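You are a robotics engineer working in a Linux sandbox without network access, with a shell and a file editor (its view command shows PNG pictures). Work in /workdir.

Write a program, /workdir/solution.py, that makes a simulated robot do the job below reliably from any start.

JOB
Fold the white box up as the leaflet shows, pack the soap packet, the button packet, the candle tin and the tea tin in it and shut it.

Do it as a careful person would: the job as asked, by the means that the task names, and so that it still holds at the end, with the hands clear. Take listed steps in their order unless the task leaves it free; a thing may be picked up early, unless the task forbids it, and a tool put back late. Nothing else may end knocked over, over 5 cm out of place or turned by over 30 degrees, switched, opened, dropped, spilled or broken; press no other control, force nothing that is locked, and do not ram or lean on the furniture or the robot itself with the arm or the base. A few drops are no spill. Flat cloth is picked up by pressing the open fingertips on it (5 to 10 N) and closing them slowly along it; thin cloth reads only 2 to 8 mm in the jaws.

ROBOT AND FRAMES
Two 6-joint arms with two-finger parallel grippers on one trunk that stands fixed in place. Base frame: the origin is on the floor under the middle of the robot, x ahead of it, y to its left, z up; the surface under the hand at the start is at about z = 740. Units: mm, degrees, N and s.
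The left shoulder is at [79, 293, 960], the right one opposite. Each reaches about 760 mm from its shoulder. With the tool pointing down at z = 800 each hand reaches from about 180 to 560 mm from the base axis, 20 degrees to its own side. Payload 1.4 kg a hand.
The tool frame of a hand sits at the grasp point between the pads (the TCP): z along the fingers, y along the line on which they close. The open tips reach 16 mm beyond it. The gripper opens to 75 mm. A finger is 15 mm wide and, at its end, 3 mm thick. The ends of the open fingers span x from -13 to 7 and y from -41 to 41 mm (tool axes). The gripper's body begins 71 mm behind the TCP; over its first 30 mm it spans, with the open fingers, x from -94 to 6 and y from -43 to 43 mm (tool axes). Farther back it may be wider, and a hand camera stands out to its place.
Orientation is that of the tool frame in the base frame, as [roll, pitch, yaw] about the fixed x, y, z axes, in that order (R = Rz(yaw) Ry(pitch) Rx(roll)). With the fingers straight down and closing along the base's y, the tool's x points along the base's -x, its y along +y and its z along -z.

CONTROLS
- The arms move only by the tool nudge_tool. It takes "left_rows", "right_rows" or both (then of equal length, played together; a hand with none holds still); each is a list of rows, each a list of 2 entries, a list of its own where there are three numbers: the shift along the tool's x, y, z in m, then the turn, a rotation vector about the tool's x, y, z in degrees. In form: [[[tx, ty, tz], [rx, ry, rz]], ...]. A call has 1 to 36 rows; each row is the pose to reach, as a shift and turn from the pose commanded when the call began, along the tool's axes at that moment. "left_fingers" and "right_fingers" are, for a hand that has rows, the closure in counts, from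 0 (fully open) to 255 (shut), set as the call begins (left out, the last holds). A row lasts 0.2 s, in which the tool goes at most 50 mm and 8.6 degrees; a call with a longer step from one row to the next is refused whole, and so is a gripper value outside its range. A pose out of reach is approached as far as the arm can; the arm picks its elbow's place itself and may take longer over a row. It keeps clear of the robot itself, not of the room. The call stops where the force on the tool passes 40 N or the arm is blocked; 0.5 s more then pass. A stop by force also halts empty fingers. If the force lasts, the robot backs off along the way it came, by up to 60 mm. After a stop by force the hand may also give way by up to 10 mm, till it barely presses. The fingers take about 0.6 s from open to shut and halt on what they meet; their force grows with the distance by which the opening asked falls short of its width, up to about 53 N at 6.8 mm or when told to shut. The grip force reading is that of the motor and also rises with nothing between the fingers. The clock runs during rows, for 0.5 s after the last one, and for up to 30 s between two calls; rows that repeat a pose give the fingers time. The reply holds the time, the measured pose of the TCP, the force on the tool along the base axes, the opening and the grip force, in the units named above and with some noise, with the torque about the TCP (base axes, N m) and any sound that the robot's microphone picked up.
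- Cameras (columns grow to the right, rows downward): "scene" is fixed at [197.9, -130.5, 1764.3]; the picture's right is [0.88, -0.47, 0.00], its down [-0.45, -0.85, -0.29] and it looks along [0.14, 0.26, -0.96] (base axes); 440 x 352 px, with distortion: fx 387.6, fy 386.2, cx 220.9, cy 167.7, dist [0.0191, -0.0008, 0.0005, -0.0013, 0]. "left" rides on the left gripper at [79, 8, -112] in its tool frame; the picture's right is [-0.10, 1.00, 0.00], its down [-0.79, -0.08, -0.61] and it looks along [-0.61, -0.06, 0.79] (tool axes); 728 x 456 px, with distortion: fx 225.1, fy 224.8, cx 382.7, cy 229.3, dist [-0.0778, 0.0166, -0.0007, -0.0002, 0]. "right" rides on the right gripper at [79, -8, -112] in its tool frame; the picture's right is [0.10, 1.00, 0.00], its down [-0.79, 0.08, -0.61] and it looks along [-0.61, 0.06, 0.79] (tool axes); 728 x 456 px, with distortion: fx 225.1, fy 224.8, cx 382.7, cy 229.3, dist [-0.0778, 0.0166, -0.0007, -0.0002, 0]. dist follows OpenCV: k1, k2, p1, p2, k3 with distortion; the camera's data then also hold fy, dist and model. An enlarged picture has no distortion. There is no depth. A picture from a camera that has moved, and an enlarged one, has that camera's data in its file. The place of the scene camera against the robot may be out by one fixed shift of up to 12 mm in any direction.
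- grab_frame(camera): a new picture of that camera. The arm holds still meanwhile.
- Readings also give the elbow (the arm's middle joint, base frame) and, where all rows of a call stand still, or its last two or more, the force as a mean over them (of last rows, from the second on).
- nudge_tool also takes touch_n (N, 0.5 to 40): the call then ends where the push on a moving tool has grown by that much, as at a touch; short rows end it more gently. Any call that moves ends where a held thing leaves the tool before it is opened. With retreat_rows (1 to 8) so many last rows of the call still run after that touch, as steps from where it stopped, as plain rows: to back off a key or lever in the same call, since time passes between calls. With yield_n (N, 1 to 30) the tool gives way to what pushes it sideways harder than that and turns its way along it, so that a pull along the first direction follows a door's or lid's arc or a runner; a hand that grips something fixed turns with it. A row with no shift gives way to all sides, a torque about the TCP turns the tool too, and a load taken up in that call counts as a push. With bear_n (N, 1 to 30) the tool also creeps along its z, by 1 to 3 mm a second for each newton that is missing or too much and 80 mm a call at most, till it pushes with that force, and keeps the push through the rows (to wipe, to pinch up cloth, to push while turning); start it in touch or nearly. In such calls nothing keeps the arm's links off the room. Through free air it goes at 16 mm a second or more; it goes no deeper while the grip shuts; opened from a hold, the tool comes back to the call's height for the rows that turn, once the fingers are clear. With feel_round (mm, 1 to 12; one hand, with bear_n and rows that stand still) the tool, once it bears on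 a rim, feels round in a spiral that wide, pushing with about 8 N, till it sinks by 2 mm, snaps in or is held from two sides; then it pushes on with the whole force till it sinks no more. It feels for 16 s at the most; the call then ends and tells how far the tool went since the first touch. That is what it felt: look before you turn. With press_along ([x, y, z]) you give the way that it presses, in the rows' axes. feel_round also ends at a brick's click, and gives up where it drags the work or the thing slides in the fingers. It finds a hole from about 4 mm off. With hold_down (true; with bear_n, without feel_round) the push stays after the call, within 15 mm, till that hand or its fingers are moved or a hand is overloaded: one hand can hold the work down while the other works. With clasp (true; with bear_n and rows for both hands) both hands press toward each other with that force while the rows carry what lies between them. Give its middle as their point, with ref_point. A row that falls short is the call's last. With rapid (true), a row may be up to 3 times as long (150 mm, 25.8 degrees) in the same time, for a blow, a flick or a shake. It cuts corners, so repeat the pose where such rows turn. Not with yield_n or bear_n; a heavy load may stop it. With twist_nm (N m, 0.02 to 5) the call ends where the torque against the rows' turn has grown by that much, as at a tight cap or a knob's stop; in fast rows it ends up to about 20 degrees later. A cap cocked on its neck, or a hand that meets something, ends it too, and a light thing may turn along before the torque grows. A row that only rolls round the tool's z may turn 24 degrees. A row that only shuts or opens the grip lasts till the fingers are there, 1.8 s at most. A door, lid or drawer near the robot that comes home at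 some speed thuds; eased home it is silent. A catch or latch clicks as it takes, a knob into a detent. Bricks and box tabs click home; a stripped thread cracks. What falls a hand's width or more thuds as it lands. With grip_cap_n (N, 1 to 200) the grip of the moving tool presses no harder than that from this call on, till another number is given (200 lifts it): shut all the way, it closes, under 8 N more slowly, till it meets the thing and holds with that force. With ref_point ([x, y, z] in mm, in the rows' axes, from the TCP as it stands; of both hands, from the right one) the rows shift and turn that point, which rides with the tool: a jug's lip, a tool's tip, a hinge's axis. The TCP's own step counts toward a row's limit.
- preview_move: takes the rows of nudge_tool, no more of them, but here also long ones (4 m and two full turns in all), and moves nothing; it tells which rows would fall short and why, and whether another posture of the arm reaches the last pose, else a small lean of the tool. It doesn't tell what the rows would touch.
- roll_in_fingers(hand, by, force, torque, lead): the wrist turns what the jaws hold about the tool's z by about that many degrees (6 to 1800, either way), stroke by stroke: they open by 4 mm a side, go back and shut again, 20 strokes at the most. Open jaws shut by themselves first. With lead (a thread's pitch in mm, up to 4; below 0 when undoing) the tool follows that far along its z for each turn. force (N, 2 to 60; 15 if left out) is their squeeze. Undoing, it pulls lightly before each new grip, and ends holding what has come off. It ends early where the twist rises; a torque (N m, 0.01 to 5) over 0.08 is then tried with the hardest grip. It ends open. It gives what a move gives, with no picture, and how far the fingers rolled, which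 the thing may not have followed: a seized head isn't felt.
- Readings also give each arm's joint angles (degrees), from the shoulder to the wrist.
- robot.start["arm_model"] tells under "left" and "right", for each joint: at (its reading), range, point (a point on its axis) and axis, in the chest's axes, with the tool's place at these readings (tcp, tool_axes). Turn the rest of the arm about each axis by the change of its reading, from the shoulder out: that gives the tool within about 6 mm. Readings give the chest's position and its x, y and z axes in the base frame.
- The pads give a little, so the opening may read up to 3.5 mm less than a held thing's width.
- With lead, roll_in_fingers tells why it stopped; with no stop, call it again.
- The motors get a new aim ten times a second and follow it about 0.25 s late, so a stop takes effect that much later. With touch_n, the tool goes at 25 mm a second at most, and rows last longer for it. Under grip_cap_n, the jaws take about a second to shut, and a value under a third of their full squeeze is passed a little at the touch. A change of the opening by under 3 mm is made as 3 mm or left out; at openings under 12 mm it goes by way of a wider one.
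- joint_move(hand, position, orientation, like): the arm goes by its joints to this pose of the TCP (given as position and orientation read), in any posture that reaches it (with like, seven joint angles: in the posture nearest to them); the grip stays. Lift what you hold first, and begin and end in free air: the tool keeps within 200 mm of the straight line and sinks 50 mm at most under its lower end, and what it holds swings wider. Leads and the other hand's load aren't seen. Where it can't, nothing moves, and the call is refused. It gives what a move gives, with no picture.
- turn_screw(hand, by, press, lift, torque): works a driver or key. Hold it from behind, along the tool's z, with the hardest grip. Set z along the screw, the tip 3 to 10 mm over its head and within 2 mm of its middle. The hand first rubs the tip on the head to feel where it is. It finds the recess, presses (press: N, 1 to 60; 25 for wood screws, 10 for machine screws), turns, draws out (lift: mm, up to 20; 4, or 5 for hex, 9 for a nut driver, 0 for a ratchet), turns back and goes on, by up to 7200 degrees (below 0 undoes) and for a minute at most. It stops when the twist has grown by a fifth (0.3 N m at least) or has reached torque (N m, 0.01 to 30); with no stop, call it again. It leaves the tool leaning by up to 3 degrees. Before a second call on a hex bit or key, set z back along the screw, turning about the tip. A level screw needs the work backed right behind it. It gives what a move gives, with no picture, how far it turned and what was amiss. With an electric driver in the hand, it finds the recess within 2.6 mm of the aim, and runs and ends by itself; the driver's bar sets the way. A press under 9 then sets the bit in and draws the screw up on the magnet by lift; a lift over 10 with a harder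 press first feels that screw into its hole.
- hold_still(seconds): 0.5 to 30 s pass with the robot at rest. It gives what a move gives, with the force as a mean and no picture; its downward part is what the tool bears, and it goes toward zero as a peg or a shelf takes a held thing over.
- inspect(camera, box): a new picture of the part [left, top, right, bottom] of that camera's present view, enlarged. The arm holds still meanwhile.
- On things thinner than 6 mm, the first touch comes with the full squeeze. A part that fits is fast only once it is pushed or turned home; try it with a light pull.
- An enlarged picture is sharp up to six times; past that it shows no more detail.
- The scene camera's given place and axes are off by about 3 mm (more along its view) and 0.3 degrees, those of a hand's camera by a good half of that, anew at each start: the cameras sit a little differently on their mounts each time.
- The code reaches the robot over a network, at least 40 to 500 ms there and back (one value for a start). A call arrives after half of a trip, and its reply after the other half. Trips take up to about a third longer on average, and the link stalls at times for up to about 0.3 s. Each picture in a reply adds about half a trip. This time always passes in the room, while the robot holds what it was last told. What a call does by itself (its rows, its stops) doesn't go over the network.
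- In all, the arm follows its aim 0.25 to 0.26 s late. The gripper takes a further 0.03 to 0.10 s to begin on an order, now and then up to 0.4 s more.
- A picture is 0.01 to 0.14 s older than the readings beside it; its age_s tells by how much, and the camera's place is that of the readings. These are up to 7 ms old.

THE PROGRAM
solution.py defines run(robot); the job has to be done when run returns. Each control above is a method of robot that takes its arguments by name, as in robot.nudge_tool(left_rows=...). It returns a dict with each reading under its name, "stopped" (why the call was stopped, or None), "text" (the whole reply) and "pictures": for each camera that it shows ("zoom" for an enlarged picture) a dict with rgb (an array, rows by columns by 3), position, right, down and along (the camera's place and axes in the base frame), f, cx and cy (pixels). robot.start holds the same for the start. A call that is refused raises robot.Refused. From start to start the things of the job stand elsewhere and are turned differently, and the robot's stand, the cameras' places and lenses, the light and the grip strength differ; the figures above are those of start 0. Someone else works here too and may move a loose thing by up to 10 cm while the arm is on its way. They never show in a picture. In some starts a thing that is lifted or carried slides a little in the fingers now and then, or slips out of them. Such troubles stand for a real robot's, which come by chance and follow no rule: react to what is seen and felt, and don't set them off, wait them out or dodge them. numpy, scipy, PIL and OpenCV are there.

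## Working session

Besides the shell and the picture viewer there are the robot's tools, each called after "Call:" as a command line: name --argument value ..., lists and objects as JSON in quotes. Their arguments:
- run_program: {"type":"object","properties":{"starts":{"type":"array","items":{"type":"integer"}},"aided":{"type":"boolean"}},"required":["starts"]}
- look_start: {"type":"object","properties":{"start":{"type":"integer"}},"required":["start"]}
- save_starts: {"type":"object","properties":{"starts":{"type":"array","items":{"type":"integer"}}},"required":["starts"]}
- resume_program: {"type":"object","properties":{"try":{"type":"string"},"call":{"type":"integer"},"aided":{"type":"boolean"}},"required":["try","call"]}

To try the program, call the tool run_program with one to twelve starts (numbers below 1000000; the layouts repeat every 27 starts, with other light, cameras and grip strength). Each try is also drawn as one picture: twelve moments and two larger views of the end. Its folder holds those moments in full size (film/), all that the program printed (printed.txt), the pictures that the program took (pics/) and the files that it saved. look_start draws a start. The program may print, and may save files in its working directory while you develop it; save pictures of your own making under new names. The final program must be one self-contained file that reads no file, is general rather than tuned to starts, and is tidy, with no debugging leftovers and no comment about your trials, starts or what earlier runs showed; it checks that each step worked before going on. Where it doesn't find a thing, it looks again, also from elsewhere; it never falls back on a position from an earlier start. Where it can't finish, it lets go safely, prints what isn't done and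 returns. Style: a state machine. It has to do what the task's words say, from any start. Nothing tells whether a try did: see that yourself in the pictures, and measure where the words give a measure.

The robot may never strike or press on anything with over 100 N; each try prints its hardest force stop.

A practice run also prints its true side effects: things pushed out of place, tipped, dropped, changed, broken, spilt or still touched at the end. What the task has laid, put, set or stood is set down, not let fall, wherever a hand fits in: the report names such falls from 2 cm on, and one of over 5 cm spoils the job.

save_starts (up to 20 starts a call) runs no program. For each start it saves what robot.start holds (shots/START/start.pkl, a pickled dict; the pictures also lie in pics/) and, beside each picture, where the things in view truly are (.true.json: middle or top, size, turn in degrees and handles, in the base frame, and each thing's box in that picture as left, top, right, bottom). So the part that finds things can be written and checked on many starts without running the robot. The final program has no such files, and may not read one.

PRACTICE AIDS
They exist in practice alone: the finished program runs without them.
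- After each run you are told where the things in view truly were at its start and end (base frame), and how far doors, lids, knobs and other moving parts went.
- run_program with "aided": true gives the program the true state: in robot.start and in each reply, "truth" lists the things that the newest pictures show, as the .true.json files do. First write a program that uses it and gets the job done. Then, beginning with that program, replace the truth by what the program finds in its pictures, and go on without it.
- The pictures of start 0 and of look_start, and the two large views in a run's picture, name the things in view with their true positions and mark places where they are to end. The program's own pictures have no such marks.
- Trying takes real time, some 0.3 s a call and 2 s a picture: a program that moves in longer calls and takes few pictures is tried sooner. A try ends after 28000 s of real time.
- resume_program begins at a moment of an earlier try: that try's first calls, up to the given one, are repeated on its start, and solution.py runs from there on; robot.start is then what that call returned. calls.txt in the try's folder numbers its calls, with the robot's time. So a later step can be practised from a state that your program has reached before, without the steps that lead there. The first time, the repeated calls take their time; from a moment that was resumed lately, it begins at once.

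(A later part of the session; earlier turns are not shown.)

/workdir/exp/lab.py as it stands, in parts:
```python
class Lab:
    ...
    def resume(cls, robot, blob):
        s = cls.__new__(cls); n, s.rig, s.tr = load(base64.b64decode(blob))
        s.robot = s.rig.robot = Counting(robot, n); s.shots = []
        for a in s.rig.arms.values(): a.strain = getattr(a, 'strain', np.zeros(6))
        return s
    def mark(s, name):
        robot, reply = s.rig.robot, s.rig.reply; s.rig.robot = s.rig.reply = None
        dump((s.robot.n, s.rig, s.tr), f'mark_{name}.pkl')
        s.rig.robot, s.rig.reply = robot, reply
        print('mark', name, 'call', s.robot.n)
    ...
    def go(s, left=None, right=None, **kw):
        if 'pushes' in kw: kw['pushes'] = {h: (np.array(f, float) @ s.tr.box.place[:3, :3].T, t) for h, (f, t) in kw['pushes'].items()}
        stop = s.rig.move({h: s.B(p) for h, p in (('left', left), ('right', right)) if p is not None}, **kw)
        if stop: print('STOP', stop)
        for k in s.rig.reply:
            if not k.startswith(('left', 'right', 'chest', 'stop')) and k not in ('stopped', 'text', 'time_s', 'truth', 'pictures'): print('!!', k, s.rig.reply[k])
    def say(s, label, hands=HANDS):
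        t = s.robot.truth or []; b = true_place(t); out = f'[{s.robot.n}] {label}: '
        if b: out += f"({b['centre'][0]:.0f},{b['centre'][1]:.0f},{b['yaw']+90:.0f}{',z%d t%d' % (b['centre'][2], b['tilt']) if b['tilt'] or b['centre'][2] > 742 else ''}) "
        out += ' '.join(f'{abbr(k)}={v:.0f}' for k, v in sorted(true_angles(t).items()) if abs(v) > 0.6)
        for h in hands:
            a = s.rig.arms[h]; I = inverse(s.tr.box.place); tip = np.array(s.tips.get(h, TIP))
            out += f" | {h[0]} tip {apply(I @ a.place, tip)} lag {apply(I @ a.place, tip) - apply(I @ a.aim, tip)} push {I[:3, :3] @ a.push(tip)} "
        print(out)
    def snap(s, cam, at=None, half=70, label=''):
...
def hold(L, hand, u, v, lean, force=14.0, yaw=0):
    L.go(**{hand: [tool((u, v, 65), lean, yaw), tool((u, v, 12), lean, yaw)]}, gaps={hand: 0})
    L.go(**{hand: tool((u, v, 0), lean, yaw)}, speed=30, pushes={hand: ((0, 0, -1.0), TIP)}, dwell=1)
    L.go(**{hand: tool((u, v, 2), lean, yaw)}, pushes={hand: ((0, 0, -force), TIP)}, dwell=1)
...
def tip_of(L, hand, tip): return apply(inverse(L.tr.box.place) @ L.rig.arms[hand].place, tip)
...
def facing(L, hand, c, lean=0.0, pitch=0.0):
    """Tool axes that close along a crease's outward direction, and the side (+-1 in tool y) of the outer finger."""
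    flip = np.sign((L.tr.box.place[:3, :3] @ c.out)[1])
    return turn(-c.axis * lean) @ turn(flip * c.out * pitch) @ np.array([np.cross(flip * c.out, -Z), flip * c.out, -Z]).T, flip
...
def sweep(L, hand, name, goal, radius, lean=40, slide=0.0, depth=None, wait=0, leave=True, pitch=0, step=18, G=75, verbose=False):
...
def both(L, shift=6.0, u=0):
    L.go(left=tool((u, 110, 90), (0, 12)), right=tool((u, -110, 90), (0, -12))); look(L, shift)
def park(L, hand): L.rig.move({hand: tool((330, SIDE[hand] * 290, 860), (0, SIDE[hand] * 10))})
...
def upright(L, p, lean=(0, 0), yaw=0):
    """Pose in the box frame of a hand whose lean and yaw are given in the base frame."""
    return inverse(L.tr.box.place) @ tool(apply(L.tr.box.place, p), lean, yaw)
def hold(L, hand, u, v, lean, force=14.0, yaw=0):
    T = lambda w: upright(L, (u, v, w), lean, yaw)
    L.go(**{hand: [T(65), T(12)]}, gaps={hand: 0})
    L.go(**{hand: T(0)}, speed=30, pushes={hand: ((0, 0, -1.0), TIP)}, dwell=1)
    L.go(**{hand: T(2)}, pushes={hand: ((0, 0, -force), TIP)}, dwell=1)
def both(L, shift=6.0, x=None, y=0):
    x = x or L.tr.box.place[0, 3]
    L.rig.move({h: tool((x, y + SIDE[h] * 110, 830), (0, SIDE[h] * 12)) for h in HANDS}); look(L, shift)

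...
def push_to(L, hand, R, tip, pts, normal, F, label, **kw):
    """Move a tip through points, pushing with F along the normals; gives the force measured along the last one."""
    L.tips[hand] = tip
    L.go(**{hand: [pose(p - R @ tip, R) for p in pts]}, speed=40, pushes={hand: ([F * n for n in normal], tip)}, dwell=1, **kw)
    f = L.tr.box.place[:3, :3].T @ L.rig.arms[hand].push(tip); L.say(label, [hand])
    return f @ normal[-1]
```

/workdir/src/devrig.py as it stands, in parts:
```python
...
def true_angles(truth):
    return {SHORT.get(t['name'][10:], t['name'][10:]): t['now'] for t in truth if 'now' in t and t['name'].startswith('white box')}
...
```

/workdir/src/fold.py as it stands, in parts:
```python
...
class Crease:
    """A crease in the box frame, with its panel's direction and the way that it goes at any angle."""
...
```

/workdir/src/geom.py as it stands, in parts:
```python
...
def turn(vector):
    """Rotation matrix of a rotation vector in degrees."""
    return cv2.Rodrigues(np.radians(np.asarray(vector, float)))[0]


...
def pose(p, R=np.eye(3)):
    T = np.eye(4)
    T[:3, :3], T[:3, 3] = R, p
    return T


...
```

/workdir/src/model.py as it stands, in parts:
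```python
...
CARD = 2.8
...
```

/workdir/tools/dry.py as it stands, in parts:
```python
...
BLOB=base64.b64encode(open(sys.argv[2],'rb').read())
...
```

```bash
cd /workdir && cat exp/lab.py; echo -----; cat exp/e15.py; echo -----; cat exp/e16.py; echo ----; cat tools/mk.py tools/dry.py tools/dev.py tools/mont.py tools/head.sh
```

```text
class Lab:
    tips = {}
    def __init__(s, robot, state=None):
        s.robot = Counting(robot); s.rig = Rig(s.robot); s.shots = []
        if state is None:
            b = true_place(robot.start['truth'])
            s.tr = Tracker(s.rig, Box(pose([*b['centre'][:2], 740], turn([0, 0, b['yaw'] + 90]))))
    @classmethod
    def resume(cls, robot, blob):
        s = cls.__new__(cls); n, s.rig, s.tr = load(base64.b64decode(blob))
        s.robot = s.rig.robot = Counting(robot, n); s.shots = []
        for a in s.rig.arms.values(): a.strain = getattr(a, 'strain', np.zeros(6))
        return s
    def mark(s, name):
        robot, reply = s.rig.robot, s.rig.reply; s.rig.robot = s.rig.reply = None
        dump((s.robot.n, s.rig, s.tr), f'mark_{name}.pkl')
        s.rig.robot, s.rig.reply = robot, reply
        print('mark', name, 'call', s.robot.n)
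    def B(s, T):
        return [s.tr.box.place @ t for t in T] if isinstance(T, list) else s.tr.box.place @ T
    def go(s, left=None, right=None, **kw):
        if 'pushes' in kw: kw['pushes'] = {h: (np.array(f, float) @ s.tr.box.place[:3, :3].T, t) for h, (f, t) in kw['pushes'].items()}
        stop = s.rig.move({h: s.B(p) for h, p in (('left', left), ('right', right)) if p is not None}, **kw)
        if stop: print('STOP', stop)
        for k in s.rig.reply:
            if not k.startswith(('left', 'right', 'chest', 'stop')) and k not in ('stopped', 'text', 'time_s', 'truth', 'pictures'): print('!!', k, s.rig.reply[k])
    def say(s, label, hands=HANDS):
        t = s.robot.truth or []; b = true_place(t); out = f'[{s.robot.n}] {label}: '
        if b: out += f"({b['centre'][0]:.0f},{b['centre'][1]:.0f},{b['yaw']+90:.0f}{',z%d t%d' % (b['centre'][2], b['tilt']) if b['tilt'] or b['centre'][2] > 742 else ''}) "
        out += ' '.join(f'{abbr(k)}={v:.0f}' for k, v in sorted(true_angles(t).items()) if abs(v) > 0.6)
        for h in hands:
            a = s.rig.arms[h]; I = inverse(s.tr.box.place); tip = np.array(s.tips.get(h, TIP))
            out += f" | {h[0]} tip {apply(I @ a.place, tip)} lag {apply(I @ a.place, tip) - apply(I @ a.aim, tip)} push {I[:3, :3] @ a.push(tip)} "
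        print(out)
    def snap(s, cam, at=None, half=70, label=''):
        if at is None:
            pic = s.robot.grab_frame(camera=cam)['pictures'][cam]
        else:
            v = s.last_view(cam); p = s.tr.box.point(*at); c = v.project(p); k = half * v.focal[0] / np.linalg.norm(p - v.eye)
            H, W = v.grey.shape; a = W / H
            c = np.clip(c, [min(k * a, W / 2), min(k, H / 2)], [max(W - k * a, W / 2), max(H - k, H / 2)])
            box = [max(0, c[0] - k * a), max(0, c[1] - k), min(W, c[0] + k * a), min(H, c[1] + k)]
            pic = s.robot.inspect(camera=cam, box=[int(x) for x in box])['pictures']['zoom']
        return s.tr.shot(cam, pic)
    def last_view(s, cam):
        v = View(s.tr.first[cam] | {'rgb': np.zeros((*s.tr.first[cam]['shape'], 3), np.uint8)})
        v.camera = cam
        if cam != 'scene': v.q, v.on_hand = s.rig.arms[cam].q, s.tr.first[cam]['on_hand']
        s.tr.seat(v, np.zeros(6)); return v
    def calibrate(s):
        s.tr.first = {}
        for cam, pic in s.robot.start['pictures'].items():
            s.tr.first[cam] = {k: v for k, v in pic.items() if k != 'rgb'} | {'shape': pic['rgb'].shape[:2]}
            if cam != 'scene': s.tr.first[cam]['on_hand'] = inverse(s.rig.arms[cam].reading) @ View(pic).told
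        P0 = s.tr.spread.copy(); V = []
        y0 = s.tr.box.place[1, 3]
        for k, (p, lean, yaw) in enumerate([((390, 110, 150), (0, 10), 0), ((340, 130, 70), (-10, 35), -45), ((500, 90, 70), (-25, 25), 20),
                                   ((470, 120, 110), (0, 15), -60), ((340, 80, 60), (-25, 20), 10), ((410, 100, 60), (10, 20), -10)]):
            s.rig.move({h: tool(np.array(p) * [1, SIDE[h], 1] + [0, y0, 740], (lean[0], lean[1] * SIDE[h]), yaw * SIDE[h]) for h in HANDS}, dwell=1)
            for h in HANDS:
                V.append(s.snap(h)); s.tr.fit(V[-1:], (30, 20, 12, 7, 4, 3, 2) if k < 2 else (8, 5, 3, 2))
        s.tr.spread = P0; share = s.tr.fit(V, (3, 2, 2))
        print('calibrated', round(share, 2), s.tr.box.place[:3, 3], turn_of(s.tr.box.place), [(s.rig.arms[h].offsets, s.rig.arms[h].base[:3, 3], s.tr.mounts[h][:3, 3]) for h in HANDS])

BALL = np.array([1.5, 0, 13.0])
def hold(L, hand, u, v, lean, force=14.0, yaw=0):
    L.go(**{hand: [tool((u, v, 65), lean, yaw), tool((u, v, 12), lean, yaw)]}, gaps={hand: 0})
    L.go(**{hand: tool((u, v, 0), lean, yaw)}, speed=30, pushes={hand: ((0, 0, -1.0), TIP)}, dwell=1)
    L.go(**{hand: tool((u, v, 2), lean, yaw)}, pushes={hand: ((0, 0, -force), TIP)}, dwell=1)
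def unhold(L, hand, up=65):
    a = L.rig.arms[hand]
    L.rig.move({hand: a.aim}); L.rig.move({hand: pose([0, 0, up]) @ a.aim})
def tip_of(L, hand, tip): return apply(inverse(L.tr.box.place) @ L.rig.arms[hand].place, tip)
def look(L, shift=3.0, cams=HANDS):
    views = [L.snap(c) for c in cams[:1]]; t = true_angles(L.robot.truth)
    for c in cams[1:]: views.append(L.snap(c)); t |= true_angles(L.robot.truth)
    L.tr.box = L.tr.box.folded(t); L.tr.doubt(shift, shift / 3)
    share = L.tr.fit(views, (12, 8, 5, 3, 2)); b = true_place(L.robot.truth)
    print(f'[{L.robot.n}] look {share:.2f}', L.tr.box.place[:3, 3], turn_of(L.tr.box.place)[2].round(1), 'true', b and (b['centre'], b['yaw'] + 90), ' '.join(f'{abbr(k)}={v:.0f}' for k, v in sorted(L.tr.box.angles.items()) if abs(v) > 0.6))
    robot, reply = L.rig.robot, L.rig.reply; L.rig.robot = L.rig.reply = None
    dump((L.tr, views, t, b), f'look_{L.robot.n}.pkl'); L.rig.robot, L.rig.reply = robot, reply

def facing(L, hand, c, lean=0.0, pitch=0.0):
    """Tool axes that close along a crease's outward direction, and the side (+-1 in tool y) of the outer finger."""
    flip = np.sign((L.tr.box.place[:3, :3] @ c.out)[1])
    return turn(-c.axis * lean) @ turn(flip * c.out * pitch) @ np.array([np.cross(flip * c.out, -Z), flip * c.out, -Z]).T, flip
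def pry(L, hand, name, goal=24, press=22, squeeze=14, slide=0.0, depth=None, rest=None):
    c = Crease(L.tr.box, name); r = depth or c.depth; a = L.rig.arms[hand]; G = 74
    R0, flip = facing(L, hand, c)
    inner = lambda g: np.array([1.5, -flip * (g / 2 + 1), 16])
    def P(anchor, tilt, g):
        R = turn(c.axis * tilt) @ R0
        return pose(anchor - R @ inner(g), R)
    anchor = c.point + slide * c.axis + (r + 4 - G - 1) * c.out + CARD / 2 * Z
    a0 = -np.degrees(CARD / G) - 0.8
    push = lambda g, f=press: {hand: ((0, 0, -f), inner(g))}
    L.tips[hand] = inner(G)
    L.go(**{hand: [P(anchor + 55 * Z, 0, G), P(anchor + 10 * Z, a0, G)]}, gaps={hand: G}, grip_cap_n=squeeze)
    L.go(**{hand: P(anchor - 3 * Z, a0, G)}, speed=30, pushes=push(0, 1.0), dwell=1)
    L.go(**{hand: P(anchor, a0, G - 4)}, speed=30, pushes=push(G * 0.8), dwell=1)
    L.go(**{hand: P(anchor, a0, G - 4)}, gaps={hand: G - 14}, grip_cap_n=squeeze, pushes=push(G * 0.8), dwell=3)
    g = a.gap; L.tips[hand] = inner(g); L.say(f"{name} squeezed gap {g}", [hand])
    anchor[:2] = tip_of(L, hand, inner(g))[:2]; back = g + 1 - r
    def state(t):
        d = np.array([back + r * np.cos(np.radians(t)), r * np.sin(np.radians(t)) - CARD])
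        return np.degrees(np.arctan2(d[1], d[0])), np.hypot(*d) - 1
    L.go(**{hand: [P(anchor, *state(t)) for t in np.linspace(0, goal, 5)[1:]]}, spin=12, pushes=push(g * 1.2), dwell=2); L.say(f'   gap {a.gap}', [])
    L.go(**{hand: P(anchor, state(goal)[0], G)}, gaps={hand: 75}, pushes=push(G), dwell=1)
    L.go(**{hand: [P(anchor, state(goal)[0], G), P(anchor + 55 * Z, 0, G)]}); L.say(name + ' pried', [])
def sweep(L, hand, name, goal, radius, lean=40, slide=0.0, depth=None, wait=0, leave=True, pitch=0, step=18, G=75, verbose=False):
    c = Crease(L.tr.box, name); depth = depth or c.depth
    R, flip = facing(L, hand, c, lean, pitch)
    tip = np.array([1.5, flip * (G / 2 + 1.5), 14.5]); L.tips[hand] = tip
    P = lambda p: pose(p + slide * c.axis - R @ tip, R)
    A = lambda t: P(c.at(t, radius, 2))
    start = c.point + (depth + 10) * c.out
    L.go(**{hand: [P(start + 50 * Z), P(start + 10 * Z)]}, gaps={hand: G})
    L.go(**{hand: P(start)}, speed=30, pushes={hand: ((0, 0, -1.0), tip)}, dwell=1)
    L.go(**{hand: P(start + 1.5 * Z - 16 * c.out)}, speed=20, pushes={hand: (-2.5 * c.out - 1.0 * Z, tip)}, dwell=1); L.say(name + ' in', [hand])
    T, last = 2.0, 8
    for t in [18] + list(np.linspace(30, goal, 1 + int(np.ceil((goal - 30) / step)))) + [goal]:
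        ts = np.linspace(last, t, 3)[1:]; last = t
        L.go(**{hand: [A(t) for t in ts]}, speed=40, pushes={hand: ([T * c.onward(t) - (2 if t < 40 else 0) * c.along(t) for t in ts], tip)}, dwell=1)
        a = c.angle_of(tip_of(L, hand, tip), 2); f = L.tr.box.place[:3, :3].T @ L.rig.arms[hand].push(tip); T = min(f @ c.onward(a), 8.0)
        if verbose or t == goal: L.say(f'   {t:.0f} reads {a:.0f} r {np.linalg.norm(np.cross(tip_of(L, hand, tip) - c.point, c.axis)):.0f} ax {-f @ c.along(a):.1f} tr {T:.1f}', [])
    if wait: L.robot.hold_still(seconds=wait)
    if not leave: return
    back = 0.6 * (goal - 11) - 20
    L.go(**{hand: [A(t) for t in np.linspace(goal, back, 6)] + [P(c.at(back, radius, 12) + 40 * Z)]}, speed=80); L.say(name + ' rests', [])
def item(L, name):
    for t in L.robot.truth:
        if t['name'].startswith(name): L.items[name] = t
    return L.items[name]
def carry(L, hand, name, p, yaw, to, yaw2, level=740.0, opening=62):
    h = 3.5; A = lambda q, y, z: tool((*q[:2], z), (0, 0), y)
    L.rig.move({hand: [A(p, yaw, 805), A(p, yaw, 770)]}, gaps={hand: 70})
    L.rig.move({hand: A(p, yaw, 740 + h + 2)}, speed=50, dwell=1)
    z = apply(L.rig.arms[hand].place, TIP)[2]
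    L.rig.grip({hand: 0}, grip_cap_n=12); L.rig.move({hand: L.rig.arms[hand].aim}, dwell=3); print(name, 'gap', L.rig.arms[hand].gap, 'z', round(z, 1))
    L.rig.move({hand: [A(p, yaw, 815), A(to, yaw2, 815), A(to, yaw2, level + 20)]}, spin=50)
    L.rig.move({hand: A(to, yaw2, level + z - 740 - 3)}, speed=30, dwell=1)
    L.rig.grip({hand: opening}); L.rig.move({hand: A(to, yaw2, 815)})
def relook(L, hand, v, u=0):
    L.go(**{hand: tool((u, v, 100), (0, SIDE[hand] * 12))}); look(L, 6.0, (hand,))
def twist(L, hand, name, goal, first=None, flip=1, r=38, low=30, verbose=True, via=[]):
    a = L.rig.arms[hand]; parent = PANELS[name][0]; t0 = L.tr.box.angles[name]; L.tips[hand] = TIP
    first = t0 if first is None else max(first, t0)
    def P(t, lean, up=0, at=None):
        c = Crease(L.tr.box.folded({parent: lean}), name); z = c.axis * -np.sign(c.axis[2]); x = -flip * c.along(t)
        R = np.array([x, np.cross(z, x), z]).T
        p = c.point + r * c.along(t if at is None else at) + z * (23.5 - low) + up * Z
        return pose(p - R @ TIP, R)
    s0 = L.tr.box.angles[parent]; s1 = 86
    L.go(**{hand: via + [P(first, s1, 36, t0 - 8), P(first, s1, 0, t0 - 8)]}, gaps={hand: 50}, speed=100, spin=60, dwell=1); L.say(name + ' over', [hand])
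    L.go(**{hand: [P(first, s1, 0, t0), P(first, s1)]}, gaps={hand: 0}, grip_cap_n=30, speed=20, dwell=4); L.say(f'  gripped {a.gap}', [hand])
    ths = np.linspace(first, goal, 13)[1:]
    for ts in ths.reshape(3, 4) if verbose else [ths]:
        L.go(**{hand: [P(t, s1) for t in ts]}, spin=40, dwell=1); L.say(f'  {ts[-1]:.0f} gap {a.gap}', [hand])
    rest = 0.6 * (goal - 11)
    L.go(**{hand: [P(t, s1) for t in np.linspace(goal, rest + 10, 5)[1:]]}, spin=50, dwell=1)
    L.go(**{hand: P(rest + 10, s1)}, gaps={hand: 30}, dwell=2)
    L.go(**{hand: P(rest + 10, s1, 40)}); L.say(name + ' rests', [])

def drag(L, spots, x, y, heading, force=5.0, leans=None):
    goal = pose([x, y, 740], turn([0, 0, heading])); start = L.tr.box.place
    T = {h: upright(L, (*p, 0), (leans or {}).get(h, (0, SIDE[h] * 15))) for h, p in spots.items()}
    L.go(**{h: [pose(62 * Z) @ t, pose(10 * Z) @ t] for h, t in T.items()}, gaps=dict.fromkeys(T, 0))
    L.go(**T, speed=30, pushes={h: ((0, 0, -1.0), TIP) for h in T}, dwell=1)
    L.go(**T, speed=30, pushes={h: ((0, 0, -force), TIP) for h in T}, dwell=1); pass
    paths, pushes = {}, {}
    for h, p in spots.items():
        R = (start @ T[h])[:3, :3]; pts = np.array([apply(blend(start, goal, t), [*p, 0]) for t in np.linspace(0, 1, 10)])
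        paths[h] = [pose(q - R @ TIP, R) for q in pts]
        pushes[h] = ([0.4 * force * unit(d) - force * Z for d in np.gradient(pts, axis=0)], TIP)
    L.rig.move(paths, speed=50, pushes=pushes, dwell=1); L.tr.box = Box(goal, L.tr.box.angles)
    more = {h: pose(np.r_[(L.rig.arms[h].aim - L.rig.arms[h].place)[:2, 3], 0]) @ paths[h][-1] for h in T}
    L.rig.move(more, speed=50, pushes={h: (pushes[h][0][-1], TIP) for h in T}, dwell=1); L.say('dragged', [])
    L.rig.move({h: L.rig.arms[h].aim for h in T}, pushes={h: ((0, 0, -force), TIP) for h in T})
    L.rig.move({h: L.rig.arms[h].aim for h in T}); L.rig.move({h: pose(62 * Z) @ L.rig.arms[h].aim for h in T}); L.say('let go', [])
def both(L, shift=6.0, u=0):
    L.go(left=tool((u, 110, 90), (0, 12)), right=tool((u, -110, 90), (0, -12))); look(L, shift)
def park(L, hand): L.rig.move({hand: tool((330, SIDE[hand] * 290, 860), (0, SIDE[hand] * 10))})
OTHER = {'left': 'right', 'right': 'left'}

def upright(L, p, lean=(0, 0), yaw=0):
    """Pose in the box frame of a hand whose lean and yaw are given in the base frame."""
    return inverse(L.tr.box.place) @ tool(apply(L.tr.box.place, p), lean, yaw)
def hold(L, hand, u, v, lean, force=14.0, yaw=0):
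    T = lambda w: upright(L, (u, v, w), lean, yaw)
    L.go(**{hand: [T(65), T(12)]}, gaps={hand: 0})
    L.go(**{hand: T(0)}, speed=30, pushes={hand: ((0, 0, -1.0), TIP)}, dwell=1)
    L.go(**{hand: T(2)}, pushes={hand: ((0, 0, -force), TIP)}, dwell=1)
def both(L, shift=6.0, x=None, y=0):
    x = x or L.tr.box.place[0, 3]
    L.rig.move({h: tool((x, y + SIDE[h] * 110, 830), (0, SIDE[h] * 12)) for h in HANDS}); look(L, shift)

def shift(L, hand, side, x, y, heading, u=0):
    goal = pose([x, y, 740], turn([0, 0, heading])); start = L.tr.box.place; s = SIDE[side]; L.tips[hand] = TIP
    v = s * (96.5 + 35 * np.cos(np.radians(L.tr.box.angles[side + ' side'])) / 2); T = lambda w: tool((u, v, w), (0, -s * 0), 0)
    L.go(**{hand: [T(70), T(27)]}, gaps={hand: 44}, speed=100, dwell=1)
    L.rig.grip({hand: 0}, grip_cap_n=30); print('side gap', L.rig.arms[hand].gap)
    L.rig.move({hand: [blend(start, goal, t) @ T(27) for t in np.linspace(0, 1, 8)[1:]]}, speed=70, spin=25, dwell=1)
    L.tr.box = Box(goal, L.tr.box.angles); L.rig.grip({hand: 36}); L.go(**{hand: T(70)}); L.say('shifted', [])
def push_to(L, hand, R, tip, pts, normal, F, label, **kw):
    """Move a tip through points, pushing with F along the normals; gives the force measured along the last one."""
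    L.tips[hand] = tip
    L.go(**{hand: [pose(p - R @ tip, R) for p in pts]}, speed=40, pushes={hand: ([F * n for n in normal], tip)}, dwell=1, **kw)
    f = L.tr.box.place[:3, :3].T @ L.rig.arms[hand].push(tip); L.say(label, [hand])
    return f @ normal[-1]
-----
def run(robot):
    L=Lab.resume(robot,BLOB)
    carry(L,'left','candle',(323,162),0,(290,390),0); carry(L,'left','soap',(405,237),-29,(400,390),0)
    drag(L,{'left':(0,115),'right':(0,-115)},338,0,0); both(L,12)
    for hand in HANDS:
        s=SIDE[hand]; H=OTHER[hand]; park(L,H)
        pry(L,hand,hand+' side'); relook(L,hand,s*100)
        L.go(**{hand:tool((0,s*170,90),(0,s*30))})
        hold(L,H,0,-s*25,(0,-s*20),14)
        sweep(L,hand,hand+' side',140,39,wait=8,verbose=hand=='left')
        unhold(L,H)
    both(L); L.mark('sides')
    for H in HANDS:
        s=SIDE[H]; hand=OTHER[H]
        L.go(**{H:tool((60,s*170,100),(0,s*25)),hand:tool((40,-s*130,80),(0,0))})
        hold(L,H,150,s*75,(-8,s*33),force=12)
        twist(L,hand,hand+' back ear',140,flip=1,verbose=H=='left')
        twist(L,hand,H+' front ear',148,flip=-1,via=[tool((-40,0,70),(0,-s*8),s*50)],verbose=H=='left')
        L.go(**{hand:[tool((-40,0,75),(0,-s*8),s*70),tool((0,-s*130,90),(0,-s*10),0)]},spin=60)
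        unhold(L,H,70)
    both(L); L.mark('ears')
-----
def run(robot):
    L=Lab.resume(robot,BLOB)
    for H in HANDS:
        s=SIDE[H]; hand=OTHER[H]
        L.go(**{H:tool((60,s*170,100),(0,s*25)),hand:tool((40,-s*130,80),(0,0))})
        hold(L,H,150,s*75,(-8,s*33),force=12)
        twist(L,hand,hand+' back ear',143,flip=1,verbose=False)
        twist(L,hand,H+' front ear',153,flip=-1,via=[tool((-40,0,70),(0,-s*8),s*50)],verbose=False,r=42,low=32)
        L.go(**{hand:[tool((-40,0,75),(0,-s*8),s*70),tool((0,-s*130,90),(0,-s*10),0)]},spin=60)
        unhold(L,H,70)
    both(L); L.mark('ears')
    park(L,'left'); shift(L,'right','right',335,0,90); both(L); L.mark('across')
    park(L,'left'); pry(L,'right','rim',depth=52.5); both(L,y=-50)
    L.go(right=upright(L,(-190,0,80),(0,-30))); hold(L,'left',5,0,(0,25),20)
    sweep(L,'right','front',104,88,depth=99.5,G=30,verbose=True,step=15,leave=False); L.snap('right'); L.snap('left')
    L.mark('wall')
----
# mk.py exp_file [mark_file]: build solution.py for an experiment
import sys,base64,pickle,os
mods=os.environ.get('MODS','geom model view arm track fold').split()
s=''.join(open(f'/workdir/src/{n}.py').read() for n in mods+['devrig'])+open('/workdir/exp/lab.py').read()+'\n'
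if len(sys.argv)>2: s+='BLOB=%r\n'%base64.b64encode(open(sys.argv[2],'rb').read()).decode()
open('/workdir/solution.py','w').write(s+open(sys.argv[1]).read())
# dry run of an experiment without physics: checks reach and rough body clearance.  dry.py exp mark
import sys
exec(open('/workdir/tools/dev.py').read()); exec(open('/workdir/exp/lab.py').read())
def clear(a,q):
    T,pts,_=a.chain(q); d=lambda p: np.hypot(max(p[0]-150,0),max(p[2]-840,0))
    return min(d(apply(T,[79,0,-112]))-42,d(apply(T,[-94,0,-70]))-50,d(pts[4])-68,d(pts[3])-85,d(T[:3,3])-30)
class Fake:
    Refused=Exception; start={'truth':[]}
    def preview_move(s,**k): return {'text':''}
    def hold_still(s,**k): return {}
def fmove(self,paths,speed=150.,spin=35.,gaps=None,dwell=0,pushes=None,**o):
    paths={h:p if isinstance(p,list) else [p] for h,p in paths.items()}
    for h,g in (gaps or {}).items(): paths.setdefault(h,[self.arms[h].aim]); self.arms[h].gap=max(g,2) if 'grip_cap_n' not in o or g<5 else g+11
    for h,qs in self.plan(paths,speed,spin,pushes or {}).items():
        a=self.arms[h]; c=min(clear(a,q+st) for q,st in qs); room=min(min((q+st-a.low).min(),(a.high-q-st).min()) for q,st in qs)
        if c<8 or room<6 or min(a.solve(a.chain(q+st)[0],q)[1] for q,st in qs[-1:])<0: print(f'   WARN {h} clearance {c:.0f} room {room:.0f}',qs[-1][0].round(),a.chain(qs[-1][0])[0][:3,3].round())
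        a.played(qs); a.q=qs[-1][0]
    self.reply={'left_finger_force':0,'right_finger_force':0}
Rig.move=fmove
Lab.say=lambda s,l,h=None: print(l) if not l.startswith(' ') else None; Lab.mark=lambda s,n:None
Lab.snap=lambda *a,**k:None
look=lambda *a,**k:None
BLOB=base64.b64encode(open(sys.argv[2],'rb').read())
exec(open(sys.argv[1]).read()); run(Fake())
import sys,pickle,glob,json,os
_src=''.join(open(f'/workdir/src/{n}.py').read() for n in os.environ.get('MODS','geom model view arm track fold devrig').split())
exec(compile(_src,'lib','exec'))
np.set_printoptions(precision=1,suppress=True,linewidth=170)
def read_pose(r,h): return pose(r[h+'_position'],Rotation.from_euler('xyz',r[h+'_orientation'],degrees=True).as_matrix())
def bright(rgb):
    im=rgb[...,::-1].astype(np.float32); return np.ascontiguousarray(np.clip(255*(im/np.percentile(im,99.5))**0.9,0,255).astype(np.uint8))
def overlay(view,box,sc=1.0,hid=True):
    im=cv2.resize(bright(view.rgb),None,fx=sc,fy=sc,interpolation=cv2.INTER_CUBIC)
    if hid:
        cs,_=cv2.findContours(cv2.resize(view.hidden,None,fx=sc,fy=sc),cv2.RETR_LIST,cv2.CHAIN_APPROX_NONE); cv2.drawContours(im,cs,-1,(0,200,200),1)
    o=outline_points(box,view)
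    for p,c in zip(view.project(o[2]),o[5]):
        if np.isfinite(p[0]): cv2.circle(im,tuple(np.round(((p+0.5)*sc-0.5)*16).astype(int).tolist()),16,(255,0,0) if c else (0,0,255),-1,cv2.LINE_AA,4)
    return im
def sheet(ims,cols,fn='/workdir/pics/m.png'):
    h=max(i.shape[0] for i in ims); w=max(i.shape[1] for i in ims)
    out=np.zeros((h*((len(ims)+cols-1)//cols),w*cols,3),np.uint8)
    for k,i in enumerate(ims): out[k//cols*h:k//cols*h+i.shape[0],k%cols*w:k%cols*w+i.shape[1]]=i
    cv2.imwrite(fn,out)
def true_box(truth):
    b=[t for t in truth if t['name']=='white box'][0]
    return Box(pose([*b['centre'][:2],740],turn([0,0,b['yaw']+90])))
import sys,cv2,numpy as np,glob
# usage: mont.py cols scale files...
cols=int(sys.argv[1]); sc=float(sys.argv[2]); fs=sys.argv[3:]
ims=[]
for f in fs:
    im=cv2.imread(f).astype(np.float32); im=np.clip(255*(im/np.percentile(im,99.5))**0.7,0,255).astype(np.uint8)
    im=cv2.resize(im,None,fx=sc,fy=sc,interpolation=cv2.INTER_AREA if sc<1 else cv2.INTER_CUBIC)
    cv2.putText(im,f.split('/')[-1][:-4],(3,14),0,0.5,(0,255,255),1); ims.append(im)
h=max(i.shape[0] for i in ims); w=max(i.shape[1] for i in ims)
out=np.zeros((h*((len(ims)+cols-1)//cols),w*cols,3),np.uint8)
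for k,i in enumerate(ims): out[k//cols*h:k//cols*h+i.shape[0],k%cols*w:k%cols*w+i.shape[1]]=i
cv2.imwrite('/workdir/pics/m.png',out)
#!/bin/bash
# the part of the last run's printout that the reply does not show
f=$(ls -d /workdir/runs/* | tail -1)/printed.txt; n=$(wc -c < $f); [ $n -gt 3000 ] && head -c $((n-2950)) $f | cut -c1-${1:-170}; echo
```

```bash
cd /workdir && ls runs | tail -8; ls runs/028_start20 | head -30; ls pics | head -40; ls shots | head -40
```

```text
023_start20
024_start20
025_start20
026_start20
027_start20
028_start20
029_start20
030_start20
calls.txt
film
film.png
look_149.pkl
look_194.pkl
look_70.pkl
look_89.pkl
mark_sides.pkl
pics
printed.txt
solution.py
blank_raw.png
m.png
m1.png
m2.png
0
1
10
11
12
13
14
15
16
17
18
19
2
20
21
22
23
24
25
26
27
28
3
4
5
54
55
6
7
8
9
```

View /workdir/start0/pics/000_scene.png

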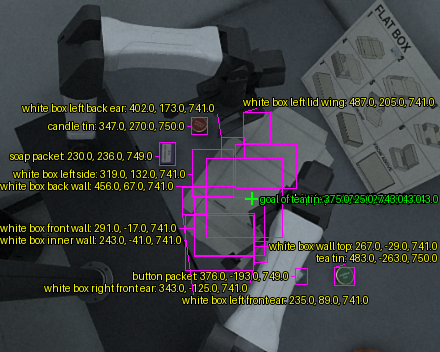

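```bash
cd /workdir && sed -i 's/hold(L,H,150,s\*75,(-8,s\*33),force=12)/hold(L,H,165,s*112,(-5,s*40),force=12)/' exp/e16.py && python3 tools/dry.py exp/e16.py runs/028_start20/mark_sides.pkl && python3 tools/mk.py exp/e16.py runs/028_start20/mark_sides.pkl
```

```text
right back ear over
right back ear rests
left front ear over
left front ear rests
left back ear over
left back ear rests
right front ear over
right front ear rests
side gap 2
shifted
rim squeezed gap 71
rim pried
front in
```

Call:
resume_program --try "028_start20" --call 194 --aided true

```text
start 20: the program ran to its end; ended at 434 s after 148 calls; force stops 0; side effects: flat box is still touched; picture: runs/031_start20/film.png
truly, at the start (base frame, mm): white box middle [367.0, -48.0, 741.0], turned -92.0 degrees; soap packet middle [405.0, 237.0, 749.0], turned 151.0 degrees; white box inside top [369.0, -48.0, 743.0], turned -92.0 degrees; button packet middle [279.0, -283.0, 749.0], turned 14.0 degrees; candle tin middle [323.0, 162.0, 750.0], turned -76.0 degrees; tea tin middle [466.0, -270.0, 750.0], turned -94.0 degrees; white box left front ear middle [277.0, 75.0, 741.0], turned to -0.0 degrees (shut 90.0, open 0.0); white box right side middle [363.0, -168.0, 741.0], turned to 0.0 degrees (shut 90.0, open 0.0); white box left side middle [372.0, 72.0, 741.0], turned to 0.0 degrees (shut 90.0, open 0.0); white box right front ear middle [268.0, -165.0, 741.0], turned to -0.0 degrees (shut 90.0, open 0.0); white box right back ear middle [455.0, -171.0, 741.0], turned to 0.0 degrees (shut 90.0, open 0.0); white box front wall middle [275.0, -45.0, 741.0], turned to -0.0 degrees (shut 90.0, open 0.0); white box left back ear middle [464.0, 68.0, 741.0], turned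 to 0.0 degrees (shut 90.0, open 0.0); white box wall top middle [248.0, -44.0, 741.0], turned to -0.0 degrees (shut 90.0, open 0.0); white box inner wall middle [221.0, -43.0, 741.0], turned to -0.0 degrees (shut 90.0, open 0.0); white box back wall middle [460.0, -52.0, 741.0], turned to -0.0 degrees (shut 90.0, open 0.0)
truly, at the end (base frame, mm): white box middle [336.0, -2.0, 741.0], turned -1.0 degrees; soap packet middle [400.0, 388.0, 749.0], turned -180.0 degrees; white box inside top [336.0, 0.0, 743.0], turned -1.0 degrees; button packet middle [279.0, -283.0, 749.0], turned 14.0 degrees; candle tin middle [290.0, 387.0, 750.0], turned -77.0 degrees; tea tin middle [466.0, -270.0, 750.0], turned -94.0 degrees; white box back wall middle [336.0, 91.0, 741.0], turned to 0.0 degrees (shut 90.0, open 0.0); white box right back ear middle [411.0, 70.0, 768.0], turned to 74.8 degrees (shut 90.0, open 0.0); white box left back ear middle [261.0, 72.0, 769.0], turned to 74.8 degrees (shut 90.0, open 0.0); white box right side middle [435.0, -3.0, 765.0], turned to 82.0 degrees (shut 90.0, open 0.0); white box left side middle [235.0, -1.0, 765.0], turned to 79.4 degrees (shut 90.0, open 0.0); white box front wall middle [335.0, -95.0, 742.0], turned to 0.7 degrees (shut 90.0, open 0.0); white box right front ear middle [406.0, -73.0, 769.0], turned to 80.3 degrees (shut 90.0, open 0.0); white box left front ear middle [262.0, -72.0, 770.0], turned to 80.1 degrees (shut 90.0, open 0.0); white box wall top middle [334.0, -122.0, 742.0], turned to 0.9 degrees (shut 90.0, open 0.0); white box inner wall middle [334.0, -148.0, 743.0], turned to 0.7 degrees (shut 90.0, open 0.0)
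truly, parts that move: white box left front ear turns from 90 (shut) to 0 (open) degrees: -0 at the start, -1.6 to 151.9 on the way, 80.1 at the end; white box right side turns from 90 (shut) to 0 (open) degrees: 0 at the start, 0 to 89.8 on the way, 82 at the end; white box left side turns from 90 (shut) to 0 (open) degrees: 0 at the start, 0 to 86.5 on the way, 79.4 at the end; white box right front ear turns from 90 (shut) to 0 (open) degrees: -0 at the start, -1.3 to 151.8 on the way, 80.3 at the end; white box right back ear turns from 90 (shut) to 0 (open) degrees: 0 at the start, -1.2 to 142.5 on the way, 74.8 at the end; white box front wall turns from 90 (shut) to 0 (open) degrees: -0 at the start, -0 to 0.7 on the way, 0.7 at the end; white box left back ear turns from 90 (shut) to 0 (open) degrees: 0 at the start, -1.7 to 142.3 on the way, 74.8 at the end; white box wall top turns from 90 (shut) to 0 (open) degrees: -0 at the start, -0 to 12.3 on the way, 0.9 at the end
 2.4] push [-0.1 -0.1 -0.6] 
[246]   143 gap 2.3: (341,-6,0) LBE=142 LFE=80 LS=86 RBE=75 | l tip [36.1 75.8 35.6] lag [0.6 0.1 2.7] push [ 0.2 -0.3 -1.3] 
[252] left back ear rests: (341,-6,0) LBE=75 LFE=80 LS=80 RBE=75 RS=79
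[254] right front ear over: (341,-6,0) RBE=75 RFE=-1 RS=79 | l tip [-105.5 -106.5   36.8] lag [ 1.6 -1.1  3.9] push [-0.1 -0.  -1.2] 
[256]   gripped 2.7: (341,-6,0) RBE=75 RFE=-1 RS=86 | l tip [-108.9  -99.4   31.8] lag [-1.3  0.1 -1.5] push [0.1 0.3 0.7] 
[258]   153 gap 2.7: (342,-6,0) RBE=75 RFE=152 RS=86 | l tip [-28.3 -78.8  33.7] lag [-0.1  1.  -0.9] push [ 0.2 -0.2  0.1] 
[264] right front ear rests: (342,-6,0) LFE=80 RBE=75 RFE=80 RS=82
[274] look 0.91 [342.6  -5.6 739.9] -0.8 true ([342.0, -5.0, 742.0], 0.0) LBE=75 LFE=80 LS=80 RBE=75 RFE=80 RS=82
mark ears call 274
side gap 2.3
[286] shifted: (336,-1,89) LBE=75 LFE=80 RBE=75 RFE=80 RS=82
[290] look 0.86 [336.6  -2.  740. ] 89.0 true ([336.0, -1.0, 742.0], 89.0) LBE=75 LFE=80 LS=79 RBE=75 RFE=80 RS=82
mark across call 290
[300] rim squeezed gap 69.5: (336,-3,90) LFE=80 LS=80 RFE=80 RS=82 | r tip [-101.     0.4    0.1] lag [-2.9  0.2 -2.9] push [  0.6   0.3 -20.5] 
[302]    gap 59.7: (336,-2,90) inner=12 LFE=80 LS=80 RFE=81 RS=82 rim=12
[306] rim pried: (335,-2,89) LFE=80 LS=80 RFE=80 RS=82
[310] look 0.89 [336.4  -2.1 740. ] 88.9 true ([335.0, -2.0, 742.0], 89.0) LBE=75 LFE=80 LS=79 RBE=75 RFE=80 RS=82
[324] front in: (336,-2,89) LBE=75 LFE=80 LS=80 RBE=75 RFE=80 RS=82 | r tip [-170.1   -0.3    2.1] lag [-7.3 -0.4 -0.8] push [ 5.3 -0.2 -3.2] 
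[326]    18 reads 22 r 84 ax 0.8 tr 0.9: (336,-2,89) front=1 inner=1 LBE=75 LFE=80 LS=80 RBE=75 RFE=80 RS=82 rim=1
[328]    30 reads 33 r 84 ax -1.1 tr 0.3: (336,-2,89) front=1 inner=1 LBE=75 LFE=80 LS=80 RBE=75 RFE=80 RS=82 rim=1
[330]    45 reads 45 r 88 ax -0.6 tr -0.0: (336,-2,89) front=1 inner=1 LBE=75 LFE=80 LS=80 RBE=75 RFE=80 RS=82 rim=1
[332]    60 reads 58 r 87 ax -0.7 tr -0.0: (336,-2,89) front=1 inner=1 LBE=75 LFE=80 LS=80 RBE=75 RFE=80 RS=82 rim=1
[334]    74 reads 73 r 86 ax -0.9 tr -0.1: (336,-2,89) front=1 inner=1 LBE=75 LFE=80 LS=79 RBE=75 RFE=80 RS=82 rim=1
[336]    89 reads 87 r 87 ax 0.4 tr 0.6: (336,-2,89) front=1 inner=1 LBE=75 LFE=80 LS=79 RBE=75 RFE=80 RS=82 rim=1
[338]    104 reads 103 r 89 ax 0.5 tr 0.8: (336,-2,89) front=1 inner=1 LBE=75 LFE=80 LS=79 RBE=75 RFE=80 RS=82 rim=1
[340]    104 reads 103 r 89 ax 0.5 tr 0.9: (336,-2,89) front=1 inner=1 LBE=75 LFE=80 LS=79 RBE=75 RFE=80 RS=82 rim=1
mark wall call 342
```

```bash
cd /workdir
cat >> exp/lab.py <<'EOF'
def roll_point(phi, th, rho, behind=1.5):
    """Point behind the inner wall's outer face, its push direction; box frame."""
    d = lambda a: np.array([-np.cos(np.radians(a)), 0, np.sin(np.radians(a))])
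    n = d(phi + th + 90)
    return np.array([-69.2, 0, 1.4]) + 47 * d(phi) + 6.8 * d(phi + th / 2) + rho * d(phi + th) - (1.4 + behind) * n, n
def pry(L, hand, name, goal=24, press=22, squeeze=14, slide=0.0, depth=None, inward=0.0, shift=0.0):
    c = Crease(L.tr.box, name); c.point = c.point + shift * c.out; r = depth or c.depth; a = L.rig.arms[hand]; G = 74
    R0, flip = facing(L, hand, c)
    inner = lambda g: np.array([1.5, -flip * (g / 2 + 1), 16])
    def P(anchor, tilt, g):
        R = turn(c.axis * tilt) @ R0
        return pose(anchor - R @ inner(g), R)
    anchor = c.point + slide * c.axis + (r + 4 - G - 1) * c.out + CARD / 2 * Z
    a0 = -np.degrees(CARD / G) - 0.8
    push = lambda g, f=press, i=0: {hand: (-f * Z - i * c.out, inner(g))}
    L.tips[hand] = inner(G)
    L.go(**{hand: [P(anchor + 55 * Z, 0, G), P(anchor + 10 * Z, a0, G)]}, gaps={hand: G}, grip_cap_n=squeeze)
    L.go(**{hand: P(anchor - 3 * Z, a0, G)}, speed=30, pushes=push(0, 1.0), dwell=1)
    L.go(**{hand: P(anchor, a0, G - 4)}, speed=30, pushes=push(G * 0.8), dwell=1)
    L.go(**{hand: P(anchor, a0, G - 4)}, gaps={hand: G - 22}, grip_cap_n=squeeze, pushes=push(G * 0.8), dwell=3)
    g = a.gap; L.tips[hand] = inner(g); L.say(f"{name} squeezed gap {g}", [hand])
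    anchor[:2] = tip_of(L, hand, inner(g))[:2]; back = g + 1 - r
    def state(t):
        d = np.array([back + r * np.cos(np.radians(t)), r * np.sin(np.radians(t)) - CARD])
        return np.degrees(np.arctan2(d[1], d[0])), np.hypot(*d) - 1
    L.go(**{hand: [P(anchor, *state(t)) for t in np.linspace(0, goal, 5)[1:]]}, spin=14, pushes=push(g * 1.2, press, inward), dwell=2); L.say(f'   gap {a.gap}', [hand])
    L.go(**{hand: P(anchor, state(goal)[0], G)}, gaps={hand: 75}, pushes=push(G), dwell=1)
    L.go(**{hand: [P(anchor, state(goal)[0], G), P(anchor + 55 * Z, 0, G)]}); L.say(name + ' pried', [])
def angles(L): return ' '.join(f'{k}={v:.1f}' for k, v in true_angles(L.robot.truth).items() if k in ('front', 'rim', 'inner', 'back', 'lid', 'flap'))
EOF
cat > exp/e17.py <<'EOF'
def run(robot):
    L=Lab.resume(robot,BLOB); hand='right'
    park(L,'left'); pry(L,hand,'rim',goal=36,depth=49,shift=3.4,squeeze=10); print(angles(L)); both(L,y=-50)
    L.go(right=upright(L,(-190,0,80),(0,-30))); hold(L,'left',25,0,(0,25),20)
    sweep(L,hand,'front',98,86,depth=99.5,G=30,verbose=True,step=22,leave=False)
    c=Crease(L.tr.box,'front'); R,flip=facing(L,hand,c,40); tip=L.tips[hand]; F=3
    for th in (25,45,65,80):
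        p,n=roll_point(90,th,33); F=min(8,push_to(L,hand,R,tip,[p],[n],F,f'th {th}'))
    L.mark('wall')
    pts=[roll_point(90,50,33)[0],roll_point(70,35,33)[0],roll_point(45,15,33,8)[0]]
    L.go(right=[pose(p-R@tip,R) for p in pts+[pts[-1]+[-10,0,35]]],speed=80); L.say('released',[]); L.snap('right'); L.mark('wall2')
EOF
python3 tools/dry.py exp/e17.py runs/031_start20/mark_across.pkl 2>&1 | tail -5; python3 tools/mk.py exp/e17.py runs/031_start20/mark_across.pkl
```

```text
th 25
th 45
th 65
th 80
released
```

Call:
resume_program --try "031_start20" --call 290 --aided true

```text
start 20: the program ran to its end; ended at 443 s after 59 calls; force stops 0; side effects: flat box is still touched; picture: runs/032_start20/film.png
truly, at the start (base frame, mm): white box middle [367.0, -48.0, 741.0], turned -92.0 degrees; soap packet middle [405.0, 237.0, 749.0], turned 151.0 degrees; white box inside top [369.0, -48.0, 743.0], turned -92.0 degrees; button packet middle [279.0, -283.0, 749.0], turned 14.0 degrees; candle tin middle [323.0, 162.0, 750.0], turned -76.0 degrees; tea tin middle [466.0, -270.0, 750.0], turned -94.0 degrees; white box left front ear middle [277.0, 75.0, 741.0], turned to -0.0 degrees (shut 90.0, open 0.0); white box right side middle [363.0, -168.0, 741.0], turned to 0.0 degrees (shut 90.0, open 0.0); white box left side middle [372.0, 72.0, 741.0], turned to 0.0 degrees (shut 90.0, open 0.0); white box right front ear middle [268.0, -165.0, 741.0], turned to -0.0 degrees (shut 90.0, open 0.0); white box right back ear middle [455.0, -171.0, 741.0], turned to 0.0 degrees (shut 90.0, open 0.0); white box front wall middle [275.0, -45.0, 741.0], turned to -0.0 degrees (shut 90.0, open 0.0); white box left back ear middle [464.0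, 68.0, 741.0], turned to 0.0 degrees (shut 90.0, open 0.0); white box wall top middle [248.0, -44.0, 741.0], turned to -0.0 degrees (shut 90.0, open 0.0); white box inner wall middle [221.0, -43.0, 741.0], turned to -0.0 degrees (shut 90.0, open 0.0); white box back wall middle [460.0, -52.0, 741.0], turned to -0.0 degrees (shut 90.0, open 0.0)
truly, at the end (base frame, mm): white box middle [336.0, -3.0, 741.0], turned -1.0 degrees; soap packet middle [400.0, 388.0, 749.0], turned -180.0 degrees; white box inside top [336.0, -1.0, 743.0], turned -1.0 degrees; button packet middle [279.0, -283.0, 749.0], turned 14.0 degrees; candle tin middle [290.0, 387.0, 750.0], turned -77.0 degrees; tea tin middle [466.0, -270.0, 750.0], turned -94.0 degrees; white box back wall middle [337.0, 90.0, 741.0], turned to 0.0 degrees (shut 90.0, open 0.0); white box right back ear middle [411.0, 69.0, 768.0], turned to 74.8 degrees (shut 90.0, open 0.0); white box left back ear middle [261.0, 70.0, 769.0], turned to 74.8 degrees (shut 90.0, open 0.0); white box right side middle [436.0, -4.0, 765.0], turned to 82.0 degrees (shut 90.0, open 0.0); white box left side middle [235.0, -2.0, 765.0], turned to 79.4 degrees (shut 90.0, open 0.0); white box inner wall middle [335.0, -149.0, 742.0], turned to 0.3 degrees (shut 90.0, open 0.0); white box wall top middle [335.0, -123.0, 742.0], turned to 0.5 degrees (shut 90.0, open 0.0); white box front wall middle [335.0, -96.0, 742.0], turned to 0.5 degrees (shut 90.0, open 0.0); white box right front ear middle [407.0, -74.0, 769.0], turned to 80.3 degrees (shut 90.0, open 0.0); white box left front ear middle [263.0, -73.0, 770.0], turned to 80.1 degrees (shut 90.0, open 0.0)
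truly, parts that move: white box left front ear turns from 90 (shut) to 0 (open) degrees: -0 at the start, -1.6 to 151.9 on the way, 80.1 at the end; white box right side turns from 90 (shut) to 0 (open) degrees: 0 at the start, 0 to 91.6 on the way, 82 at the end; white box left side turns from 90 (shut) to 0 (open) degrees: 0 at the start, 0 to 86.5 on the way, 79.4 at the end; white box right front ear turns from 90 (shut) to 0 (open) degrees: -0 at the start, -1.3 to 151.8 on the way, 80.3 at the end; white box right back ear turns from 90 (shut) to 0 (open) degrees: 0 at the start, -1.2 to 142.5 on the way, 74.8 at the end; white box front wall turns from 90 (shut) to 0 (open) degrees: -0 at the start, -0 to 0.5 on the way, 0.5 at the end; white box left back ear turns from 90 (shut) to 0 (open) degrees: 0 at the start, -1.7 to 142.3 on the way, 74.8 at the end; white box wall top turns from 90 (shut) to 0 (open) degrees: -0 at the start, -0 to 0.5 on the way, 0.5 at the end
[300] rim squeezed gap 69.2: (336,-3,89) LFE=80 LS=80 RFE=80 RS=82 | r tip [-101.1    0.1    0.3] lag [-3.  -0.1 -2.7] push [  0.7   0.3 -20.6] 
[302]    gap 50.9: (336,-3,89) LFE=80 LS=80 RFE=90 RS=88 | r tip [-98.8  -0.1  -2.6] lag [ 0.6 -0.4 -4.8] push [ -0.4   0.2 -19.6] 
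[306] rim pried: (336,-3,89) LFE=80 LS=80 RFE=80 RS=82
inner=-0.0 rim=0.2 front=0.0 flap=0.0 lid=0.1
[310] look 0.88 [337.   -3.3 740. ] 88.9 true ([336.0, -3.0, 742.0], 89.0) LBE=75 LFE=80 LS=79 RBE=75 RFE=80 RS=82
[324] front in: (336,-3,89) LBE=75 LFE=80 LS=80 RBE=75 RFE=80 RS=82 | r tip [-170.     0.3    2.1] lag [-7.3  0.1 -0.8] push [ 5.4 -0.3 -3.2] 
[326]    18 reads 22 r 82 ax -0.1 tr 1.2: (336,-3,89) LBE=75 LFE=80 LS=80 RBE=75 RFE=80 RS=82
[328]    30 reads 33 r 82 ax -0.5 tr 0.4: (336,-3,89) LBE=75 LFE=80 LS=80 RBE=75 RFE=80 RS=82
[330]    47 reads 47 r 86 ax -0.8 tr -0.0: (336,-3,89) LBE=75 LFE=80 LS=80 RBE=75 RFE=80 RS=82
[332]    64 reads 63 r 85 ax -0.8 tr -0.1: (336,-3,89) LBE=75 LFE=80 LS=79 RBE=75 RFE=80 RS=82
[334]    81 reads 80 r 84 ax -0.5 tr -0.0: (336,-3,89) LBE=75 LFE=80 LS=79 RBE=75 RFE=80 RS=82
[336]    98 reads 96 r 86 ax 0.8 tr 1.0: (336,-3,89) LBE=75 LFE=80 LS=79 RBE=75 RFE=80 RS=82
[338]    98 reads 98 r 87 ax 0.6 tr 1.5: (336,-3,89) LBE=75 LFE=80 LS=79 RBE=75 RFE=80 RS=82
[340] th 25: (336,-3,89) LBE=75 LFE=80 LS=79 RBE=75 RFE=80 RS=82 | r tip [-53.1   0.6  87.9] lag [3.4 0.4 1.8] push [ 1.2  0.1 -0.7] 
[342] th 45: (336,-3,89) LBE=75 LFE=80 LS=79 RBE=75 RFE=80 RS=82 | r tip [-46.4   0.8  80.3] lag [-1.   0.6  0.2] push [ 0.8  0.1 -1.1] 
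[344] th 65: (336,-3,89) LBE=75 LFE=80 LS=79 RBE=75 RFE=80 RS=82 | r tip [-40.7   1.7  69.5] lag [-3.8  1.5 -1.1] push [ 1.5 -0.1 -1.8] 
[346] th 80: (336,-3,89) LBE=75 LFE=80 LS=79 RBE=75 RFE=80 RS=82 | r tip [-37.4   1.6  58.5] lag [-4.5  1.5 -3.6] push [ 1.6 -0.1 -1.7] 
mark wall call 346
[348] released: (336,-3,89) LBE=75 LFE=80 LS=79 RBE=75 RFE=80 RS=82
mark wall2 call 349
```

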